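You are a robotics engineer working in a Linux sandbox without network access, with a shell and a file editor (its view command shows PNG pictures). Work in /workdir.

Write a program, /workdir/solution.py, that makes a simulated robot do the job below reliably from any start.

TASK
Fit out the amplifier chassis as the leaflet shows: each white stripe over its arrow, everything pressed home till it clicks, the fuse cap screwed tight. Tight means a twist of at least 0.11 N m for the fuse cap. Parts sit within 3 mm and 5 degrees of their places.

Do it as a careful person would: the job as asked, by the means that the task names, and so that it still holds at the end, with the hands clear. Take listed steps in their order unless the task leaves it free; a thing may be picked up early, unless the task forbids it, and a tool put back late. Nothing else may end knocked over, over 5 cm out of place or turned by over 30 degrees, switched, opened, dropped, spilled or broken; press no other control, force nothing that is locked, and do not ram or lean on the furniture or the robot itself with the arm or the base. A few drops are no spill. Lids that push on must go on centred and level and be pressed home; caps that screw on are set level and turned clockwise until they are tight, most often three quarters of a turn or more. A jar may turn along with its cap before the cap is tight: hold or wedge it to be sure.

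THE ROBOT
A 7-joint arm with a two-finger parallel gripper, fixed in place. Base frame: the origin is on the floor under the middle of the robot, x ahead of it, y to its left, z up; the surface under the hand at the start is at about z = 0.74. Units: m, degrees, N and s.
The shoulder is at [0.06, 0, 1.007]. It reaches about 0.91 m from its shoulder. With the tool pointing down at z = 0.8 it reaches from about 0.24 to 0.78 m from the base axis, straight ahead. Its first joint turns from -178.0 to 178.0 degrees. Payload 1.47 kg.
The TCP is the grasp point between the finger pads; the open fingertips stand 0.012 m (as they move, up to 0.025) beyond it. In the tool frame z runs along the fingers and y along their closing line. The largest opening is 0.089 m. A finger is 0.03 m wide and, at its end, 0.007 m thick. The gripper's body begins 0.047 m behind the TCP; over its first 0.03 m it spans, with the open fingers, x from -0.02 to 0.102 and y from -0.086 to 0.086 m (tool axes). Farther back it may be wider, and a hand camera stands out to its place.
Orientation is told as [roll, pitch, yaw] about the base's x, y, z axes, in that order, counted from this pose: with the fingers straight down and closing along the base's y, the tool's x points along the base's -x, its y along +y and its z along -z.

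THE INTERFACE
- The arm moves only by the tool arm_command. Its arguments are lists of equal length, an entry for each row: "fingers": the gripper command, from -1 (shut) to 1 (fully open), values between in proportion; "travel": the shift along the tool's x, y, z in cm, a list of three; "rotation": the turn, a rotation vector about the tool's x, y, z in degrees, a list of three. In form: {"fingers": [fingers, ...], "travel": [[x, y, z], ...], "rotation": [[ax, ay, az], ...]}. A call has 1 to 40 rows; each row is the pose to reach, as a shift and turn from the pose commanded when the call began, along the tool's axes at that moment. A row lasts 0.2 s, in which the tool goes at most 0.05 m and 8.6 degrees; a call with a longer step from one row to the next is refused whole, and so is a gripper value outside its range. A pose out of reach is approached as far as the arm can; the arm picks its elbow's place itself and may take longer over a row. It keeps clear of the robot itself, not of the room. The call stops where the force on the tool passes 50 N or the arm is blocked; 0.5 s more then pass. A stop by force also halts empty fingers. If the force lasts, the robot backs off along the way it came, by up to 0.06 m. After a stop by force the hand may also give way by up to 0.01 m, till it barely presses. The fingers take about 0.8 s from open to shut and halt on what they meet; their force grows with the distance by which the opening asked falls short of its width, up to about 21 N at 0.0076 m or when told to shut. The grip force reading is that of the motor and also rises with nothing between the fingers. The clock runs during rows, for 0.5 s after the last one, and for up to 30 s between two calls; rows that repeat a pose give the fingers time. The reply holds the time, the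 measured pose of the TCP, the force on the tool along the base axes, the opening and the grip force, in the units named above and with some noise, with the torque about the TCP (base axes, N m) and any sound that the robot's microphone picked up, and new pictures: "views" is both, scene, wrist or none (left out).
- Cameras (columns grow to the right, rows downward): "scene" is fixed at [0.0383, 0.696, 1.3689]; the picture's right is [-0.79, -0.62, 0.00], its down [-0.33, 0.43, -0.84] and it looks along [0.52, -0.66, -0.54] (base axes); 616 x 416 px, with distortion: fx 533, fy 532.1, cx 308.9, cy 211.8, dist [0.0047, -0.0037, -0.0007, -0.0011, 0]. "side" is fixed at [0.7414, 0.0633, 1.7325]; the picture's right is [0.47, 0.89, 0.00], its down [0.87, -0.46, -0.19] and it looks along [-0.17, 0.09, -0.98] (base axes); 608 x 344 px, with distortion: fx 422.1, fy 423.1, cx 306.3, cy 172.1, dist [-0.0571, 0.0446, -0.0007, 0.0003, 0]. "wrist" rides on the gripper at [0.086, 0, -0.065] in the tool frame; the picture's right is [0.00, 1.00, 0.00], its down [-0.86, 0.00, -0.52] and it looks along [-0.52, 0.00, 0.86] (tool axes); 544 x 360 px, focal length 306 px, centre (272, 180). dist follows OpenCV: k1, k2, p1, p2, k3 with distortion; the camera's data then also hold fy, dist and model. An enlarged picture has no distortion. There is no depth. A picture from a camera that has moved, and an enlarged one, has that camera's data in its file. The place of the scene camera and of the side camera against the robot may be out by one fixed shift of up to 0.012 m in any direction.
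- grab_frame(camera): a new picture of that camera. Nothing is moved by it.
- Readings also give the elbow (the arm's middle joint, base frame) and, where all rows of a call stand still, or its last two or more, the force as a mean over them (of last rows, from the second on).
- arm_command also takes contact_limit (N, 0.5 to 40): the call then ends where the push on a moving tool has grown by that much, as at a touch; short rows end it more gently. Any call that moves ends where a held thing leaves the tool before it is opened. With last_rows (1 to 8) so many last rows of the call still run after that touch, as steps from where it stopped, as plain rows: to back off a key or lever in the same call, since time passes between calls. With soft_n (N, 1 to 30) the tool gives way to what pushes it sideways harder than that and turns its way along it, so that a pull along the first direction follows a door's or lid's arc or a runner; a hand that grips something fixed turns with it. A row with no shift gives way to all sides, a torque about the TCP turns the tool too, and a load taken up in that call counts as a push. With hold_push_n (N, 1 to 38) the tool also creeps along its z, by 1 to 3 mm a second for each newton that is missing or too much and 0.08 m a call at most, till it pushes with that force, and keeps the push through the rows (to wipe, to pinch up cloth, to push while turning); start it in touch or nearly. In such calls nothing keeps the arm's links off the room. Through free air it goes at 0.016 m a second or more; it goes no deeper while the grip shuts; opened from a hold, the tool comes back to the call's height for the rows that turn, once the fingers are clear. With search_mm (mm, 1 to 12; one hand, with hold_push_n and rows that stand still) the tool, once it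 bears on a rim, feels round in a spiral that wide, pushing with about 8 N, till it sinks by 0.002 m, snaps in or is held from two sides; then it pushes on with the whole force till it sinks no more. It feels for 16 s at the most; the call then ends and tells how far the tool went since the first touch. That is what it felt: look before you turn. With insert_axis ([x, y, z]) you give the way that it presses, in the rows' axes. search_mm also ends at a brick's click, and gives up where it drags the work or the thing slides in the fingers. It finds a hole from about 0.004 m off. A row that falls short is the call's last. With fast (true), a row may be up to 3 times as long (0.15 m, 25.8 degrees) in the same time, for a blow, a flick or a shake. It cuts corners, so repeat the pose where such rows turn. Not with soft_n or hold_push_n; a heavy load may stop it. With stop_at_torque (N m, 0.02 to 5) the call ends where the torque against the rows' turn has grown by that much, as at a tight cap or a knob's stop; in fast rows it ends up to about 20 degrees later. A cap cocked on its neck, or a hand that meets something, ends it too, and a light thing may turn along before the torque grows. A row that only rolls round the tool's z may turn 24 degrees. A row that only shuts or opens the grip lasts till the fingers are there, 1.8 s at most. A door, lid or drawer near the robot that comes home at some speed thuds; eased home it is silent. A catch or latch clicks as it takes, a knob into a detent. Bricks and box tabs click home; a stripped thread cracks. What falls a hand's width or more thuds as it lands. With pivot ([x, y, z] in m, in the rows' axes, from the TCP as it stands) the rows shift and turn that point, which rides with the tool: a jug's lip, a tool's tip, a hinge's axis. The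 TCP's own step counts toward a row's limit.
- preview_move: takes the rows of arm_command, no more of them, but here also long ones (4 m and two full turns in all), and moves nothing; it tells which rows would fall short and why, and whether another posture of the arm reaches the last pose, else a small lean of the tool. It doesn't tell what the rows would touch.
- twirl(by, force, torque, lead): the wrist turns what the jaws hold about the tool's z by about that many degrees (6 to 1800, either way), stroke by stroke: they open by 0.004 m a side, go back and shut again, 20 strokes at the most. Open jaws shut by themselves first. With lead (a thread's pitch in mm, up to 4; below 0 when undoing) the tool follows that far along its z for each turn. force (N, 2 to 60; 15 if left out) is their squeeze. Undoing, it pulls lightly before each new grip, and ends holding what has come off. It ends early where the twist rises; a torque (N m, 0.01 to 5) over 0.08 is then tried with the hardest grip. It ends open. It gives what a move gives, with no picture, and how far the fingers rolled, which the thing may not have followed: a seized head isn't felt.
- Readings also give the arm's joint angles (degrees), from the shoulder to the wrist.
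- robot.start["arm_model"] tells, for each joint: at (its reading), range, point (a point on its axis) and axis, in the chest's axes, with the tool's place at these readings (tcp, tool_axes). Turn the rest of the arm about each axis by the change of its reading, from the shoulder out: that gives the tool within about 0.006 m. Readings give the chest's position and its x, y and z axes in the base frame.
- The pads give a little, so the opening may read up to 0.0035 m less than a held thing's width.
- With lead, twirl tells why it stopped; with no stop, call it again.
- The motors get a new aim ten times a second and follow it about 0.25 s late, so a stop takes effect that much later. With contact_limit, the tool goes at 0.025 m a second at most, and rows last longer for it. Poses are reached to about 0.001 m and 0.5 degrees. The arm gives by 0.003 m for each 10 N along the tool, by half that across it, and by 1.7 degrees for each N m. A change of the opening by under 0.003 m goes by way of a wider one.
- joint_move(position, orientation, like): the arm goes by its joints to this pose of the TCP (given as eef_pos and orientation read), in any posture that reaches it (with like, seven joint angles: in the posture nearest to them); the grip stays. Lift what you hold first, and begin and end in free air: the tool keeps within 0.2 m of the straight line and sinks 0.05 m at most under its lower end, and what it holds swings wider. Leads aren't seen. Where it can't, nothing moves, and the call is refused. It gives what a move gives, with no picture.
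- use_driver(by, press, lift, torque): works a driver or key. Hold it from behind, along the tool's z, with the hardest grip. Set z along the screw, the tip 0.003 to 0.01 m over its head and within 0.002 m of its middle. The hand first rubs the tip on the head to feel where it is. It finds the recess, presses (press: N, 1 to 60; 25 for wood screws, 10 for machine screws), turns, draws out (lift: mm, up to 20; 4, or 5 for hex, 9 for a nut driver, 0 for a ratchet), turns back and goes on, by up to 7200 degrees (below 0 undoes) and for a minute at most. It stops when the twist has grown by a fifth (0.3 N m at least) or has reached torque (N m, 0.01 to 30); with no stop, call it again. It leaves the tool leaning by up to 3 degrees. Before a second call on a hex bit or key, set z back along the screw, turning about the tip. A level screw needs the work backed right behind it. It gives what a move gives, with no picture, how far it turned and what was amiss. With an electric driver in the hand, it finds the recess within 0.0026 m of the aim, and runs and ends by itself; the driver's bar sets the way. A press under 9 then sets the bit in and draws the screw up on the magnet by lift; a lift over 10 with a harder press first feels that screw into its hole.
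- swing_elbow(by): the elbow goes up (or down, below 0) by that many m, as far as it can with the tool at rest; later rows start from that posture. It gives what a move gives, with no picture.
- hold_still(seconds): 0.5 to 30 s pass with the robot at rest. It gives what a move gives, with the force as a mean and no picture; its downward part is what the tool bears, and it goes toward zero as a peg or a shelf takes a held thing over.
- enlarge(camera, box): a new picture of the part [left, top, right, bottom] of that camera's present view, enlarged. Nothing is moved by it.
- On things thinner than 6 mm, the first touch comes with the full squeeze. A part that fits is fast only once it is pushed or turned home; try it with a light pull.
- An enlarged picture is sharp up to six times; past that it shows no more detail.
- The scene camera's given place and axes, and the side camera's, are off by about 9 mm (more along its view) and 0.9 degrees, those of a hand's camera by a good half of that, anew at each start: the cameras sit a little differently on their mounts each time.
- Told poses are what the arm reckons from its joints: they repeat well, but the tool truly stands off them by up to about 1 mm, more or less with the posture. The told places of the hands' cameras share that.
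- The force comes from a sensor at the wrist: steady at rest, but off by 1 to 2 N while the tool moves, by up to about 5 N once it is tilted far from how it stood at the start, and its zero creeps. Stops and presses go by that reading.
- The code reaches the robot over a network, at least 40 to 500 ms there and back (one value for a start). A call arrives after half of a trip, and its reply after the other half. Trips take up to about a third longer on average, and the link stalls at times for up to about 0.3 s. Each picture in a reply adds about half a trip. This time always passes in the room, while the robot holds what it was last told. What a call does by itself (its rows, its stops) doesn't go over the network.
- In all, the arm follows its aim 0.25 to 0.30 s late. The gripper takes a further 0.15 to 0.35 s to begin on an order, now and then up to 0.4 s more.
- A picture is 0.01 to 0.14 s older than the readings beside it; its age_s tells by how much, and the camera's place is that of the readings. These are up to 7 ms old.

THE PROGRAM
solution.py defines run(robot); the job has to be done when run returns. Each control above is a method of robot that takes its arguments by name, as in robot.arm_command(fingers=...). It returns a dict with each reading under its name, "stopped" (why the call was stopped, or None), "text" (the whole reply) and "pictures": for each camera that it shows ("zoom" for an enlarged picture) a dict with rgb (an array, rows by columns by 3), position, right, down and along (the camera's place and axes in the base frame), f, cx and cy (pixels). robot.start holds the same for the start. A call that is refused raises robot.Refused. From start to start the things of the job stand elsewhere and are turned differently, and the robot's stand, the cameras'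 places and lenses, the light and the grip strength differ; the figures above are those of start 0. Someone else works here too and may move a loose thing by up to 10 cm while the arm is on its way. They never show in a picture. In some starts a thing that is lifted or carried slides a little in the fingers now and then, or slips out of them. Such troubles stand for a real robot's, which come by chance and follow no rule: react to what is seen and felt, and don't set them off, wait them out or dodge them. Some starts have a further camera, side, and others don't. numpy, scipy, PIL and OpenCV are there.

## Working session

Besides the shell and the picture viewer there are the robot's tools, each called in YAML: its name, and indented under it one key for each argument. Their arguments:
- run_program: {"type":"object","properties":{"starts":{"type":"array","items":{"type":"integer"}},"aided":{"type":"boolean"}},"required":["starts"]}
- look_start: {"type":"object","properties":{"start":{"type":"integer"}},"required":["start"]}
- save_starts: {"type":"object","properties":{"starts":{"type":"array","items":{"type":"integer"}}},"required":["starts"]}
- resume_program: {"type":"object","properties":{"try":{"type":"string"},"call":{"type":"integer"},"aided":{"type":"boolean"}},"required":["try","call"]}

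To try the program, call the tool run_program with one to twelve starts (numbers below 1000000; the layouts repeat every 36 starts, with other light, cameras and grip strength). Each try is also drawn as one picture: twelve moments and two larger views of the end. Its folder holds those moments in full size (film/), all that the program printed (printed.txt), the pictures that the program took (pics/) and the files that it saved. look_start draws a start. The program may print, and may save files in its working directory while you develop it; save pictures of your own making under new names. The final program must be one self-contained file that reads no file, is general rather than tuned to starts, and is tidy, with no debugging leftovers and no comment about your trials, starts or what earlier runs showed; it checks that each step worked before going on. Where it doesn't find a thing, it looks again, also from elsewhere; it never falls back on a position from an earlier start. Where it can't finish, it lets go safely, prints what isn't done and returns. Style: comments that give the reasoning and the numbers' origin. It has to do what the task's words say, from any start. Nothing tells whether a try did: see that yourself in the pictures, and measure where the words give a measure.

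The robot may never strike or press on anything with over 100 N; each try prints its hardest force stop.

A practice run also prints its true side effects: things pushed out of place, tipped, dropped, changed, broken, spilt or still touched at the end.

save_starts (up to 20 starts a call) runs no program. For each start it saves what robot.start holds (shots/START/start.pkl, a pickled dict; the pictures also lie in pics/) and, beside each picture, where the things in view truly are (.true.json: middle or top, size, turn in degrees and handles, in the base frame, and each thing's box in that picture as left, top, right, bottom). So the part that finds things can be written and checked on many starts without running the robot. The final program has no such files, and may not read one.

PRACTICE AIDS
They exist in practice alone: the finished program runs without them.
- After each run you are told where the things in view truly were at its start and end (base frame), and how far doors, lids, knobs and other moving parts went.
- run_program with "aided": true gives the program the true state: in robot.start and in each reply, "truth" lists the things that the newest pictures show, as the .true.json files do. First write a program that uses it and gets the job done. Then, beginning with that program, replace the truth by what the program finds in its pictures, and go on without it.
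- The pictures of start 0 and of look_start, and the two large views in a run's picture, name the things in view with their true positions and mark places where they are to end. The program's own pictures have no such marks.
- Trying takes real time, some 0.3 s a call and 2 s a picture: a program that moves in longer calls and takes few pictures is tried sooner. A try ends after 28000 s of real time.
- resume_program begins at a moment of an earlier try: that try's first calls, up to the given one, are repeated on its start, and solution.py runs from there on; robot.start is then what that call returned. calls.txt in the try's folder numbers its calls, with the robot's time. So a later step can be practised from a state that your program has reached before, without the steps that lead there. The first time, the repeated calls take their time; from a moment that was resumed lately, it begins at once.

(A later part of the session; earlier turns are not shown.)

```bash
cd /workdir && cat src/c_view.py src/d_part.py
```

```text
# ---------------------------------------------------------------- pictures

class View:
    """A picture with its camera. Pixels that show the robot's own fingers are marked unknown (NaN)."""

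    def __init__(self, picture, mount=np.eye(4), balance=(0, 1), opening=None):
        self.told = np.eye(4)
        self.told[:3] = np.column_stack([picture[key] for key in ("right", "down", "along", "position")])
        self.pose = self.told @ mount
        self.focal = picture["f"]
        self.centre = np.array([picture["cx"], picture["cy"]]) - 0.5
        self.rgb = picture["rgb"].astype(np.float32)
        # What lies below the floor is unknown too: the end of a part that is sunk in a hole.
        self.balance, self.tones, self.floor = balance, None, 0.0
        for low, high in [] if opening is None else finger_boxes(opening):
            # The allowance is for the camera's uncertain seat; the pads' inner faces get less of it.
            box = corners(np.subtract(low, (0.003, 0.0015, 0.003)), np.add(high, (0.003, 0.0015, 0.003)))
            self.hide(apply(self.told @ inv(CAMERA), box))

    def hide(self, points):
        """Marks all that lies behind a convex body as unknown."""
        mask = np.zeros(self.rgb.shape[:2], np.uint8)
        cv2.fillConvexPoly(mask, cv2.convexHull(self.project(points).round().astype(np.int32)), 1)
        self.rgb[mask > 0], self.tones = np.nan, None

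    @property
    def eye(self):
        return self.pose[:3, 3]

    def project(self, points):
        local = (points - self.eye) @ self.pose[:3, :3]
        return self.centre + self.focal * local[..., :2] / np.maximum(local[..., 2:], 0.01)

    def rays(self, pixels):
        """The rays through these pixels, each of unit depth."""
        flat = (pixels - self.centre) / self.focal
        return flat @ self.pose[:3, :2].T + self.pose[:3, 2]

    def at(self, points, image=None):
        """What the picture, or a layer made from it, shows at these points of the room."""
        return sample(self.rgb if image is None else image, np.where(points[..., 2:] > self.floor, self.project(points), -9))

    def sees(self, point, margin=0.0):
        return np.isfinite(self.at(point + circle(margin, 0, 6))).all()


def sample(image, pixels):
    flat = np.clip(pixels.reshape(-1, 2), -9, 9000).astype(np.float32)
    # OpenCV takes no more than 32767 places in a row, so they are folded into rows of 1024.
    folded = np.resize(flat, (len(flat) // 1024 + 1, 1024, 2))
    values = cv2.remap(image, folded, None, cv2.INTER_LINEAR, borderValue=(np.nan,) * 4)
    return values.reshape((-1,) + image.shape[2:])[:len(flat)].reshape(pixels.shape[:-1] + image.shape[2:])


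def known_mean(values, weights=1.0, axis=0, doubt=1e-6):
    """The weighted mean of the known values; doubt is the weight of an extra zero."""
    weights = np.isfinite(values) * weights
    return (np.nan_to_num(values) * weights).sum(axis) / (weights.sum(axis) + doubt)


def peaks(score, apart, count):
    """Rows and columns of the highest local maxima."""
    top = np.argwhere((score == ndimage.maximum_filter(score, apart)) & (score > 0))
    return top[np.argsort(-score[tuple(top.T)])[:count]]


# ---------------------------------------------------------------- the chassis

def socket_face(points):
    """Brightness of a socket's top, in its own frame: eight pin holes and the keyed middle hole on white."""
    def outside(centre, radius):
        return ramp(norm(points[..., :2] - centre[:2], axis=-1), radius - 0.0004, radius + 0.0004)

    face = outside(np.zeros(2), 0.0043) * outside(np.array([0, -0.0042]), 0.0013)
    for pin in 0.0087 * heading(22.5 + 45 * np.arange(8)):
        face = face * outside(pin, 0.0014)
    return face.astype(np.float32)


def spot_chassis(view):
    """The chassis pose that best explains a picture's white discs, and how well (0 to 1).

    The picture is laid flat at the height of the sockets, so only the true chassis has their pattern at
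    its true size; the drawings on the leaflet do not.
    """
    step = 0.003
    grid = lattice(0.6, 0.9, step) + (0.4, 0, TABLE + SOCKET_TOP)
    light = np.log(view.at(grid).mean(-1) + 10)
    radius = norm(lattice(0.027, 0.027, step), axis=-1)

    def ring(inner, outer):
        kernel = ((radius >= inner) & (radius <= outer)).astype(np.float32)
        blind = cv2.filter2D(np.isnan(light).astype(np.float32), -1, kernel) > 0.5
        return np.where(blind, np.nan, cv2.filter2D(np.nan_to_num(light), -1, kernel / kernel.sum()))

    face = ring(0.006, 0.015)
    disc = np.nan_to_num(ramp(face - ring(0.020, 0.027), 0.1, 0.55) * ramp(face - ring(0, 0.0035), -0.1, 0.1))
    disc = cv2.dilate(disc.astype(np.float32), np.ones((2, 2))) * 0.5 + disc * 0.5
    found = grid[tuple(peaks(disc, 7, 40).T)]
    best = (0.0, np.eye(4))
    # Any two discs may be any two sockets; the other four then say whether that is so.
    for a, b in itertools.permutations(found, 2):
        for p, q in itertools.combinations(SOCKETS, 2):
            if abs(norm(b - a) - norm(q - p)) < 0.008:
                guess = pose((a + b) / 2) @ spin(bearing(b - a) - bearing(q - p)) @ pose(-(p + q) / 2)
                score = known_mean(sample(disc, (apply(guess, SOCKETS) - grid[0, 0])[:, :2] / step), doubt=0.01)
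                best = best_of([best, (score, guess)])
    return best


def sight_socket(view, socket, reach):
    """The pixel at which an empty socket's middle is seen, within reach of its expected pose; or None."""
    step, half = 0.0004, 0.0128
    patch = view.at(apply(socket, lattice(half + reach, half + reach, step))).mean(-1)
    if np.isnan(patch).mean() > 0.2:
        return None
    inner = lattice(half, half, step)
    mask = (norm(inner, axis=-1) < half + 0.002).astype(np.float32)
    fit = np.nan_to_num(cv2.matchTemplate(np.nan_to_num(patch), socket_face(inner), cv2.TM_CCOEFF_NORMED, mask=mask),
                        posinf=0, neginf=0)
    i, j = np.unravel_index(fit.argmax(), fit.shape)
    if fit[i, j] < 0.65 or not 0 < min(i, j) <= max(i, j) < len(fit) - 1:
        return None
    shift = np.array([j + vertex(*fit[i, j - 1:j + 2]), i + vertex(*fit[i - 1:i + 2, j])]) - len(fit) // 2
    return view.project(apply(socket, np.r_[shift * step, 0]))


def calibrate(views, chassis):
    """The chassis pose and the hand camera's true seat, from the sockets as seen from several sides.

    Returns them with the number of sightings that agree to half a millimetre.
    """
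    mount, agreed = np.eye(4), 0
    for reach in (0.016, 0.003):
        seen = [(view, socket, sight_socket(view, chassis @ pose(socket), reach))
                for view in views for socket in SOCKETS]
        seen = [entry for entry in seen if entry[2] is not None]
        if len(seen) < 8:
            break

        def misfit(x):
            for view in views:
                view.pose = view.told @ pose(x[3:6] / 1000, x[6:])
            moved = chassis @ pose((*x[:2] / 1000, 0), x[2] * UP)
            errors = [(view.project(apply(moved, socket)) - pixel) / view.focal * norm(view.eye - moved[:3, 3])
                      for view, socket, pixel in seen]
            # In mm. Weak ties keep the camera's seat near what is told of it.
            return np.r_[np.ravel(errors) * 1000, x[3:6] * 0.02, x[6:] * 0.1]

        fit = least_squares(misfit, np.r_[np.zeros(3), mount[:3, 3] * 1000, turn_of(mount)], loss="soft_l1", f_scale=0.3)
        agreed = int((norm(misfit(fit.x)[:-6].reshape(-1, 2), axis=1) < 0.5).sum())
        chassis = chassis @ pose((*fit.x[:2] / 1000, 0), fit.x[2] * UP)
        mount = pose(fit.x[3:6] / 1000, fit.x[6:])
    return chassis, mount, agreed


# ---------------------------------------------------------------- finding parts

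def tones(view):
    """Brightness, greenness and warmth of each pixel, as logarithms, so that shade changes only the first."""
    if view.tones is None:
        red, green, blue = np.log(view.rgb + 6).transpose(2, 0, 1)
        plain = np.dstack([cv2.GaussianBlur((red + green + blue) / 3, (3, 3), 0.6),
                           cv2.GaussianBlur(green - (red + blue) / 2, (5, 5), 1.0),
                           cv2.GaussianBlur(red - blue, (5, 5), 1.0)])
        view.tones = ((plain - view.balance[0]) * view.balance[1]).astype(np.float32)
    return view.tones


def outline(view, kind, where, spacing):
    """Points along the part's visible edges, in its own frame, with their normals in the picture."""
    points, normals = [], []
    scale = view.focal / norm(view.eye - kind.middle(where))
    for shape in kind.shapes:
        pixels = view.project(apply(where, shape))
        loop = cv2.convexHull(pixels.astype(np.float32), returnPoints=False)[:, 0]
        loop = np.r_[loop, loop[0]]
        sides = np.diff(pixels[loop], axis=0)
        way = np.r_[0, np.cumsum(norm(sides, axis=1))]
        stops = np.arange(0, way[-1], spacing * scale)
        points.append(np.column_stack([np.interp(stops, way, column) for column in shape[loop].T]))
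        normals.append(unit(sides[np.searchsorted(way, stops, "right") - 1] @ [[0, -1], [1, 0]]))
    points, normals = np.vstack(points), np.vstack(normals)
    # An edge is hidden where the line from it to the camera runs through the part itself.
    sight = points + np.multiply.outer(np.geomspace(0.001, 0.08, 14), unit(apply(inv(where), view.eye) - points))
    hidden = (norm(sight[..., :2], axis=-1) < kind.radius_at(sight[..., 2]) - 0.0005).any(0)
    return points[~hidden], normals[~hidden]


def nearest_edges(view, points, normals, reach):
    """For each point of the room: the nearest clear edge along its normal, and how clear it is (0 to 1, or NaN)."""
    pixels = view.project(points)
    span = max(reach * view.focal / norm(view.eye - points.mean(0)), 2.0)
    offsets = np.linspace(-span, span, 2 * int(min(span, 10)) + 5)
    line = pixels[:, None] + offsets[:, None] * normals[:, None]
    across, along = normals[:, None] * max(0.8, span / 10), normals[:, None] @ [[0, -1], [1, 0]]
    change = sum(sample(tones(view), line + across + k * along) - sample(tones(view), line - across + k * along)
                 for k in (-1.5, 0, 1.5)) / 3
    # Hue counts for more than brightness, since shadows have edges too.
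    contrast = norm(change * (1, 3, 1), axis=-1)
    seen = np.isfinite(contrast[:, len(offsets) // 2]) & (points[:, 2] > view.floor)
    contrast = np.nan_to_num(contrast, nan=9.0)
    before, at, after = contrast[:, :-2], contrast[:, 1:-1], contrast[:, 2:]
    clear = np.where((at >= before) & (at > after) & (at < 9), at**2 / (at**2 + 0.12**2), 0)
    best = (clear * np.exp(-0.7 * (offsets[1:-1] / span)**2)).argmax(1)
    pick = np.arange(len(points)), best
    shift = offsets[best + 1] + vertex(before[pick], at[pick], after[pick]) * (offsets[1] - offsets[0])
    return pixels + shift[:, None] * normals, np.where(seen, clear[pick], np.nan)


def fit_part(views, kind, guess, doubt, reaches=(6, 4, 3, 2, 1.5, 1)):
    """Pulls the part's outline onto the edges in the pictures. Returns the pose and the share of outline found.

    doubt: how far the guess may be off along its x, y, z (mm) and about them (degrees).
    reaches: how far to look for edges in each round (mm); for a thin part, less.
    """
    centre = pose(kind.length / 2 * UP)

    def placed(x):
        return guess @ centre @ pose(x[..., :3] / 1000, x[..., 3:]) @ inv(centre)

    x, share = np.zeros(6), 0.0
    for reach in np.multiply(reaches, min(1, kind.radius / 0.006)) if views else ():
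        nudged = placed(x + np.eye(7, 6, -1) * 0.1)
        slopes, errors, clear, grain = [], [], [], []
        for view in views:
            points, normals = outline(view, kind, nudged[0], min(0.0025, kind.radius / 3))
            room = apply(nudged, points)
            edges, strength = nearest_edges(view, room[0], normals, reach / 1000)
            millimetres = norm(view.eye - room[0], axis=1) / view.focal * 1000
            gaps = ((edges - view.project(room)) * normals).sum(-1) * millimetres
            slopes.append((gaps[0] - gaps[1:]).T / 0.1)
            errors.append(gaps[0])
            clear.append(strength)
            grain.append(0.25 + 0.6 * millimetres)
        slopes, errors, clear, grain = map(np.concatenate, (slopes, errors, clear, grain))
        step = np.zeros(6)
        for _ in range(5):
            # Neighbouring points share their errors, so each counts as if it were good to 2 mm only.
            weights = np.nan_to_num(clear) / (1 + ((errors - slopes @ step) / (0.4 * grain + reach / 5))**2) / 2**2
            prior = 1 / np.square(doubt)
            step = np.linalg.solve(slopes.T * weights @ slopes + np.diag(prior), slopes.T * weights @ errors - prior * x)
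        x = x + step
        share = known_mean(clear * ramp(abs(errors - slopes @ step) / grain, 1.7, 0.8), doubt=5)
    return placed(x), float(share)


def colour_balance(views, chassis):
    """The offset and gain that make tones the same in any light.

    Afterwards the green mat, which is most of what lies round the chassis, has no greenness and no warmth,
    the white sockets have a brightness of 1, and the black transformers a greenness of -0.11.
    """
    def shown(points):
        values = np.vstack([view.at(apply(chassis, points).reshape(-1, 3), tones(view)) for view in views])
        return values[np.isfinite(values).all(1)]

    around = shown(lattice(0.24, 0.2, 0.01))
    mat = np.median(around, 0)
    for spread in (4, 2, 1, 1):
        mat = np.median(around[norm((around - mat) / (0.3, 0.04, 0.08), axis=1) < spread], 0)
    white = np.median(shown(SOCKETS[:, None] + circle(0.0135, 0, 8)), 0)
    tops = [lattice(0.015, 0.006, 0.003) + (np.add(low, high) / 2 + high[2] / 2 * UP) for low, high in CHASSIS_BOXES[2:4]]
    black = np.median(shown(np.array(tops)), 0)
    return np.array([(white[0] - 1, mat[1], mat[2]), (1, 0.11 / np.clip(mat[1] - black[1], 0.05, 0.16), 1)])


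def is_colour(values, colour):
    """How well tones fit a colour (0 to 1; NaN where unknown)."""
    low, high = np.array(COLOURS[colour], np.float32).T
    beyond = np.maximum(low - values, values - high) / np.float32((0.3, 0.05, 0.15))
    return np.clip(1 - beyond, 0, 1).prod(-1)


def colour_map(views, places, colour):
    """How much of this colour the pictures agree on at these places; steep lines of sight count most."""
    shown = [is_colour(view.at(places, tones(view)), colour) for view in views]
    steep = [unit(view.eye - places)[..., 2]**8 for view in views]
    return known_mean(np.array(shown), np.array(steep), doubt=0.05).astype(np.float32)


def likeness(views, kind, feet, axes):
    """For each of many poses: how well the part's colours show there, and stop at its edges (0 to 1)."""
    sides = [(colour, outline) for colour, outline in kind.bands if colour in COLOURS]
    shown, weights = [], []
    for view in views:
        sight = unit(view.eye - feet - axes * kind.length / 2)
        end_on = (sight * axes).sum(-1)
        facing = unit(sight - end_on[:, None] * axes)
        across = np.cross(axes, facing)

        def share(colour, spots):
            points = [feet + z * axes + x * facing + y * across for z, x, y in spots]
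            return is_colour(view.at(np.array(points), tones(view)), colour).mean(0)

        scores, areas = [], []
        for colour, outline in sides:
            (low, radius), high = outline[0], outline[-1, 0]
            heights = np.linspace(low, high, 9)[[1, 4, 7]]
            inside = share(colour, [(z, 0.75 * radius, y * radius) for z in heights for y in (-0.65, 0.65)])
            outside = share(colour, [(z, 0, y * radius) for z in heights[::2] for y in (-1.35, 1.35)])
            scores.append(inside * (1 - 0.6 * outside))
            # A band seen nearly end on is a sliver or hidden; black is hard to tell in a part's own shade.
            areas.append(ramp(abs(end_on), 0.98, 0.6 if colour == "black" else 0.85))
        # A second circle on top is a hole, which shows another colour.
        rim = circle(kind.radius, kind.length if kind.discs else kind.length - 0.005, 8)[:, [2, 0, 1]]
        inside = share(kind.top, rim * (1, 0.68, 0.68))
        outside = share(kind.top, rim[2:7] * (1, 1.35, 1.35))
        if len(kind.discs) > 1:
            outside = np.maximum(outside, share(kind.top, rim[:1] * (1, 0, 0)))
        shown.append(scores + [inside * (1 - 0.6 * outside)])
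        weights.append(areas + [ramp(end_on, 0.5, 0.9)])
    shown, weights = np.array(shown), np.array(weights)
    # Every feature that can be seen has to be there: a geometric mean.
    evidence = np.minimum((weights * np.isfinite(shown)).sum(0), 1.5)
    return np.exp(known_mean(np.log(known_mean(shown, weights) + 0.03), evidence)) * ramp(evidence.sum(0), 0, 1)


def views_of(views, point, count):
    """Pictures that show a point from nearby and from sides as different as may be."""
    near = [view for view in views if view.sees(point, 0.035)] or [view for view in views if view.sees(point)]
    near = sorted(near, key=lambda view: norm(view.eye - point))[:2 * count]
    picked = near[:1]
    while len(picked) < min(count, len(near)):
        picked.append(max(near, key=lambda view: min(norm(view.eye - other.eye) for other in picked)))
    return picked


def pose_doubt(tilt):
    """How far a resting part may be from a first guess; its frame has x up if it lies, z up if it stands."""
    return (4, 4, 3, 3, 3, 0.01) if tilt < 5 else (3, 4, 4, 12, 4, 0.01) if abs(tilt - 90) < 5 else (6, 6, 6, 12, 12, 0.01)


def search(views, kind, region, rests, allowed):
    """Likely poses of a part, as (score, pose).

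    region: a level grid of places. rests: the (tilt, surface height) pairs to try. allowed: a test of a point.
    Patches of the part's colours give places; colours give the direction; edges give the pose and the verdict.
    """
    step = norm(region[0, 1] - region[0, 0])
    guesses = []
    for tilt, surface in rests:
        upright = tilt % 180 == 0
        marks = [(colour, outline[:, 0].mean()) for colour, outline in kind.bands if colour in COLOURS]
        marks = [(kind.top, kind.length - 0.002)] + marks[:1] if upright else marks[-2:]
        lean = np.radians(tilt)
        axes = heading(np.arange(0, 1 if upright else 360, 12)) * np.sin(lean) + UP * np.cos(lean)
        shifts = lattice(0.4 * kind.radius, 0.4 * kind.radius, kind.radius * (0.1 if upright else 0.2)).reshape(-1, 1, 3)
        for colour, height in marks:
            places = region + (surface + kind.foot_height(tilt) + height * np.cos(lean)) * UP
            patch = colour_map(views, places, colour)
            patch = (cv2.GaussianBlur(patch, None, 0.5 * kind.radius / step)
                     - 0.8 * cv2.GaussianBlur(patch, None, 1.3 * kind.radius / step))
            for place in list(filter(allowed, places[tuple(peaks(patch - 0.02, 5, 300).T)]))[:25]:
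                near = views_of(views, place, 6)
                feet = (place + shifts - height * axes).reshape(-1, 3)
                tried = np.tile(axes, (len(shifts), 1))
                if near:
                    score = likeness(near, kind, feet, tried)
                    guesses.append((score.max(), frame(feet[score.argmax()], tried[score.argmax()], (0.01, 0, 1)), tilt))
    found = []
    for score, guess, tilt in sorted(guesses, key=lambda entry: -entry[0]):
        if score > 0.2 and len(found) < 20 and all(norm(guess[:3, 3] - where[:3, 3]) > 0.003 for _, where in found):
            near = views_of(views, kind.middle(guess), 6)
            # A second round lets a fit that has started off badly go on from where it got to.
            found.append(examine(near, kind, examine(near, kind, guess, pose_doubt(tilt))[1], pose_doubt(tilt)))
    return found


def examine(views, kind, guess, doubt):
    """Fits a part to pictures, and scores the outcome by edges and colours together (0 to 1)."""
    if not views:
        return 0.0, guess
    where, edges = fit_part(views, kind, guess, doubt)
    return edges * np.sqrt(likeness(views, kind, where[None, :3, 3], where[None, :3, 2])[0]), where


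def read_stripe(view, kind, where):
    """The angle about the part's axis at which its stripe shows, and how clearly (0 for not at all)."""
    # Centring the part on its outline in this very picture keeps the camera's errors out of the angle.
    where, _ = fit_part([view], kind, where, (1, 1, 0.5, 0.5, 0.5, 0.01), (1.5, 1))
    eye = apply(inv(where), view.eye) - kind.stripe.mean() * UP
    # The stripe is 3 mm (10 degrees) wide and stands 0.8 mm proud; it is read at half that height.
    angles = bearing(eye) + np.arange(-80, 80.1, 0.5)
    places = (kind.radius + 0.0004) * heading(angles) + np.multiply.outer(np.linspace(*kind.stripe, 9), UP)[:, None]
    white = np.log(view.at(apply(where, places)).min(-1) + 10)
    white = np.median(ndimage.uniform_filter1d(np.nan_to_num(white, nan=9), 5), 0)
    # Unlike a highlight, it has a sharp edge on both sides.
    rise, fall = white[16:-16] - white[:-32], white[16:-16] - white[32:]
    ridge = np.minimum(rise, fall) * (white[16:-16] < 6)
    middle = ridge.argmax()
    around = slice(middle, middle + 33)
    level = np.clip((white[around] - max(white[middle], white[middle + 32])) / max(ridge[middle], 0.01), 0.3, 0.7) - 0.3
    angle = (angles[around] * level).sum() / (level.sum() + 1e-9)
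    return angle, ridge[middle] * ramp(norm(eye[:2]) / norm(eye), 0.1, 0.3)
```

```bash
cd /workdir && cat src/d_relief.py src/e_arm.py
```

```text
# ---------------------------------------------------------------- everything on the table

def relief(views):
    """Points on whatever rises above the table, by stereo between neighbouring pictures taken from above.

    Only edges and print give points; that is enough to keep the hand away from the things that bear them.
    """
    grains = []
    for view in views:
        # Contrast is evened out locally, because the arm's shadow falls elsewhere in each picture.
        light = cv2.resize(tones(view)[..., 0], None, fx=0.5, fy=0.5, interpolation=cv2.INTER_AREA)
        detail = light - cv2.GaussianBlur(light, (7, 7), 2)
        grains.append(np.nan_to_num(detail / np.sqrt(cv2.blur(detail**2, (3, 3)) + 0.03**2), nan=9))
    size = grains[0].shape[::-1]
    edge = corners((0, 0), size).astype(np.float32)
    # Depths from the floor to 0.15 m under the camera, in steps of under a pixel between next neighbours.
    steps = np.arange(120)
    nearness = np.interp(steps, steps[[0, -1]], (1 / 1.25, 1 / 0.15))
    clouds = []
    for view, grain in zip(views, grains):
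        support = np.zeros((len(steps),) + grain.shape, np.float32)
        for i in np.argsort([norm(view.eye - other.eye) for other in views])[1:6]:
            seen = (views[i].project(view.eye + view.rays(2 * edge + 0.5) / nearness[:, None, None]) - 0.5) / 2
            for layer, there in zip(support, seen.astype(np.float32)):
                warped = cv2.warpPerspective(grains[i], cv2.getPerspectiveTransform(there, edge), size, borderValue=9)
                # A neighbour that disagrees counts for nothing, since the point may be hidden from it.
                layer += np.maximum(0.7 - cv2.blur((warped - grain)**2, (5, 5)), 0)
        best = support.argmax(0).clip(1, len(steps) - 2)
        before, at, after = (np.take_along_axis(support, best[None] + k, 0)[0] for k in (-1, 0, 1))
        rival = (support * (abs(steps[:, None, None] - best) > 3)).max(0)
        sure = (at > 0.8) & (at > rival + 0.35) & (abs(grain) > 0.5) & (grain < 9)
        depth = 1 / np.interp(best + vertex(before, at, after), steps, nearness)
        points = view.eye + view.rays(2 * np.argwhere(sure)[:, ::-1] + 0.5) * depth[sure][:, None]
        # Leads and cloth lie lower than this, and so do most errors of points on the table itself.
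        clouds.append(points[points[:, 2] > TABLE + 0.012])
    # A point counts if two more pictures give one within 6 mm of it.
    points = np.vstack(clouds)
    votes = sum(KDTree(cloud).query(points, distance_upper_bound=0.006)[0] < 1 for cloud in clouds)
    points = points[votes >= 3]
    # Stereo puts a halo round things. A point at which the pictures show the bare mat is part of that.
    return points[colour_map(views, points, "mat") < 0.3]


def find_stands(views, region):
    """The two stands, each as its kind and pose."""
    step = norm(region[0, 1] - region[0, 0])
    places = region + (TABLE + STAND_TOP) * UP
    wood = colour_map(views, places, "wood")
    spots = lattice(0.16, 0.16, step)
    scores = []
    # The floor has the colour of wood too, so there must be none right round the stand.
    for angle in range(0, 180, 3):
        beyond = (abs(apply(spin(-angle), spots)[..., :2]) - STAND_HALF).max(-1)
        inside, outside = beyond < 0, (beyond > 0.004) & (beyond < 0.02)
        scores.append(cv2.filter2D(wood, -1, inside / inside.sum() - outside / outside.sum()))
    score, angle = np.max(scores, 0), 3 * np.argmax(scores, 0)
    stands = []
    for peak in map(tuple, peaks(score - 0.3, int(0.1 / step), 4)):
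        near, fits = views_of(views, places[peak], 8), []
        for kind, turn in ((PLAIN_STAND, 0), (FUSE_STAND, 0), (FUSE_STAND, 180)):
            guess = pose(places[peak], (angle[peak] + turn) * UP)
            where, share = fit_part(near, kind, guess, (5, 5, 0.1, 0.01, 0.01, 3))
            fits.append((share * score[peak], kind, where))
        stands.append(best_of(fits))
    return [(kind, where) for share, kind, where in sorted(stands, key=lambda entry: -entry[0])[:2] if share > 0.15]


def leaflet(points):
    """Points all over the leaflet, an A3 card that leans at 60 degrees; its top lies beyond the survey's sight."""
    points = points[points[:, 2] > TABLE + 0.07][::3]
    best = points[:0]
    for slope in pose(TABLE * UP) @ spin(np.arange(360)) @ pose(turn=(0, -60, 0)):
        # The slope's x runs up the card, so the points on the card share their z.
        local = apply(inv(slope), points)
        layer = np.bincount((local[:, 2] / 0.008 + 400).astype(int), minlength=1).argmax()
        on = local[abs(local[:, 2] / 0.008 + 399.5 - layer) < 0.7]
        if len(on) > max(len(best), 60):
            best, card = on, slope
    if not len(best):
        return best
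    (left, right), depth = np.percentile(best[:, 1], (1, 99)), np.median(best[:, 2])
    # Its upper part is added, from 0.1 m up the card to a little beyond its edges.
    middle = (0.21 - depth / np.tan(np.radians(60)), (left + right) / 2, depth)
    return apply(card, lattice(0.11, (right - left) / 2 + 0.01, 0.003).reshape(-1, 3) + middle)


# ---------------------------------------------------------------- the arm

class Setback(Exception):
    """A step did not work out; the job goes on from whatever is seen then."""


SHOULDER = np.array([0.06, 0, 1.007])
HAND_DOWN = np.diag([-1.0, 1, -1, 1])
# A row may go 0.05 m and 8.6 degrees; these leave room for rounding.
ROW_SHIFT, ROW_TURN = 0.047, 8.2


class Kinematics:
    """The arm as robot.start describes it, for whole stacks of poses. Joint angles are in degrees."""

    def __init__(self, start):
        model = start["arm_model"]
        self.at = np.array(model["at"])
        self.points = np.add(model["point"], start["chest position"])
        self.axes = unit(model["axis"])
        self.tool = frame(np.add(model["tcp"], start["chest position"]), model["tool_axes"][2], model["tool_axes"][0])

    def forward(self, joints):
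        """The tool's poses, and a point on each joint's axis with that axis."""
        T, points, axes = np.tile(np.eye(4), (len(joints), 1, 1)), [], []
        for angle, point, axis in zip((joints - self.at).T, self.points, self.axes):
            points.append(T[:, :3, :3] @ point + T[:, :3, 3])
            axes.append(T[:, :3, :3] @ axis)
            T = T @ pose(point, np.outer(angle, axis))
            T[:, :3, 3] -= T[:, :3, :3] @ point
        return T @ self.tool, np.stack(points, 1), np.stack(axes, 1)

    def solve(self, goals):
        """Joint angles for these poses with the elbow up (third joint at 0); NaN where there are none."""
        joints = np.tile([0.0, 25, 0, 85, 0, 70, 0], (len(goals), 1))
        joints[:, 0] = bearing(goals[:, :3, 3] - 0.2 * goals[:, :3, 2] - SHOULDER)
        tools, _, axes = self.forward(joints)
        have, want = tools[:, :3, 0], goals[:, :3, 0]
        joints[:, 6] = np.degrees(np.arctan2((np.cross(have, want) * axes[:, 6]).sum(1), (have * want).sum(1)))
        unsolved = np.arange(len(goals))
        for _ in range(25):
            # Damped least squares, in which a radian counts as 0.25 m.
            tools, points, axes = self.forward(joints[unsolved])
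            twist = np.cross(tools[:, :3, :3], goals[unsolved, :3, :3], axis=1).sum(2) / 2
            error = np.c_[goals[unsolved, :3, 3] - tools[:, :3, 3], 0.25 * twist]
            slopes = np.concatenate([np.cross(axes, tools[:, None, :3, 3] - points), 0.25 * axes], 2)
            slopes[:, 2] = 0
            step = slopes @ np.linalg.solve(slopes.transpose(0, 2, 1) @ slopes + 1e-4 * np.eye(6), error[..., None])
            step = np.degrees(step[..., 0])
            joints[unsolved] += step * 25 / np.maximum(abs(step).max(1, keepdims=True), 25)
            # The elbow is straight at 23 degrees, and must not fold over.
            joints[:, 3] = np.maximum(joints[:, 3], 26)
            unsolved = unsolved[norm(error, axis=1) > 0.0003]
            if not len(unsolved):
                break
        joints[:, 6] = wrap(joints[:, 6])
        joints[unsolved] = np.nan
        return joints


def rows_between(a, b):
    """How many rows it takes to get from pose a to pose b."""
    change = inv(a) @ b
    return np.maximum(norm(change[..., :3, 3], axis=-1) / ROW_SHIFT, norm(turn_of(change), axis=-1) / ROW_TURN)


def line(a, b, count):
    """That many evenly spaced poses after a, up to b."""
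    change, shares = inv(a) @ b, np.arange(1, count + 1)[:, None] / count
    return a @ pose(shares * change[:3, 3], shares * turn_of(change))


class Arm:
    """The robot's controls in terms of poses in the base frame."""

    def __init__(self, robot):
        self.robot, self.kinematics = robot, Kinematics(robot.start)
        self.opening, self.clicked = FULL_OPENING, False
        self.note(robot.start)

    def note(self, reply):
        turn = Rotation.from_euler("xyz", reply["orientation"], degrees=True).as_rotvec(degrees=True)
        self.pose = pose(reply["eef_pos"], turn) @ HAND_DOWN
        self.width, self.joints = reply["width"], np.array(reply["joint angles"])
        self.force, self.stopped, self.text = np.array(reply["contact_force"]), reply["stopped"], reply["text"]
        self.clicked |= bool(re.search(r"heard:[^|\n]*(snap|click)", self.text))

    def rows(self, poses):
        """Rows count from the pose last commanded. Counting them from the measured one takes out standing errors."""
        change = inv(self.pose) @ poses
        return dict(fingers=[2 * self.opening / FULL_OPENING - 1] * len(poses),
                    travel=(100 * change[:, :3, 3]).tolist(), rotation=turn_of(change).tolist())

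    def follow(self, legs):
        """Goes along finely spaced paths in as few rows as it can. Tells whether it arrived."""
        rows = []
        for leg in legs:
            way, at = np.r_[0, np.cumsum(rows_between(leg[:-1], leg[1:]))], 0
            while way[at] < way[-1]:
                at = max(at + 1, np.searchsorted(way, way[at] + 0.9) - 1)
                rows.append(leg[at])
            # The arm lags by more than a row: waiting at each corner keeps it from cutting that corner.
            rows += [leg[-1]] if way[-1] > 0.1 else []
        rows, hitches = np.array(rows + [legs[-1][-1]]), 0
        while len(rows) and hitches < 3:
            # The rotation vectors of one call have to stay short of half a turn.
            turned = norm(turn_of(inv(self.pose) @ rows), axis=1) > 160
            count = min(np.r_[turned, True].argmax(), 40)
            self.note(self.robot.arm_command(**self.rows(rows[:count])))
            if self.stopped and "short" not in self.text:
                return False
            gaps = rows_between(self.pose, rows[:count])
            arrived = gaps[-1] < 0.2
            hitches += not arrived
            rows = rows[count:] if arrived else np.r_[line(self.pose, rows[gaps.argmin()], 3), rows[gaps.argmin():]]
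            self.raise_elbow()
        return not len(rows)

    def raise_elbow(self):
        """The elbow drifts sideways in long moves, which uses up the last joint's range; this brings it back up."""
        postures = np.r_[self.kinematics.solve(self.pose[None]), [self.joints]]
        wanted, now = self.kinematics.forward(np.nan_to_num(postures))[1][:, 3, 2]
        if abs(postures[0, 6] - postures[1, 6]) > 15 and wanted - now > 0.01:
            self.note(self.robot.swing_elbow(by=wanted - now - 0.003))

    def move(self, goal, pace=1.0, via=(), **options):
        """Straight moves at this share of the full speed, each with a row to come to rest. Tells whether it arrived."""
        poses, stops = [], [self.pose, *via, goal]
        for start, end in zip(stops, stops[1:]):
            poses += [*line(start, end, min(int(rows_between(start, end) / pace) + 1, 40 // len(stops[1:]) - 1)), end]
        self.note(self.robot.arm_command(**self.rows(np.array(poses)), **options))
        return not self.stopped and rows_between(self.pose, goal) < 0.2

    def set_opening(self, opening):
        self.opening = float(np.clip(opening, 0, FULL_OPENING))
        self.note(self.robot.arm_command(**self.rows(self.pose[None])))

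    def by_joints(self, goal):
        """Goes to a pose in free air, and into the posture that the kinematics here assume."""
        like = np.nan_to_num(self.kinematics.solve(goal[None])[0]).clip(-170, 170)
        angles = Rotation.from_matrix((goal @ HAND_DOWN)[:3, :3]).as_euler("xyz", degrees=True)
        try:
            self.note(self.robot.joint_move(position=goal[:3, 3].tolist(), orientation=angles.tolist(), like=like.tolist()))
        except self.robot.Refused:
            return False
        return not self.stopped

    def picture(self, point=None, half=0.0):
        """The hand camera's picture, or the part of it within half (m) of a point, enlarged."""
        if point is None:
            return self.robot.grab_frame(camera="wrist")["pictures"]["wrist"]
        lens = self.robot.start["pictures"]["wrist"]
        size, local = np.array(lens["rgb"].shape[1::-1]), apply(inv(self.pose @ CAMERA), point)
        reach = size / 2 * np.clip(half * lens["f"] / local[2] / (size[1] / 2), 1 / 6, 1)
        middle = np.clip(size / 2 + lens["f"] * local[:2] / local[2], reach, size - reach)
        box = np.r_[middle - reach, middle + reach].round().astype(int)
        return self.robot.enlarge(camera="wrist", box=box.tolist())["pictures"]["zoom"]
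```

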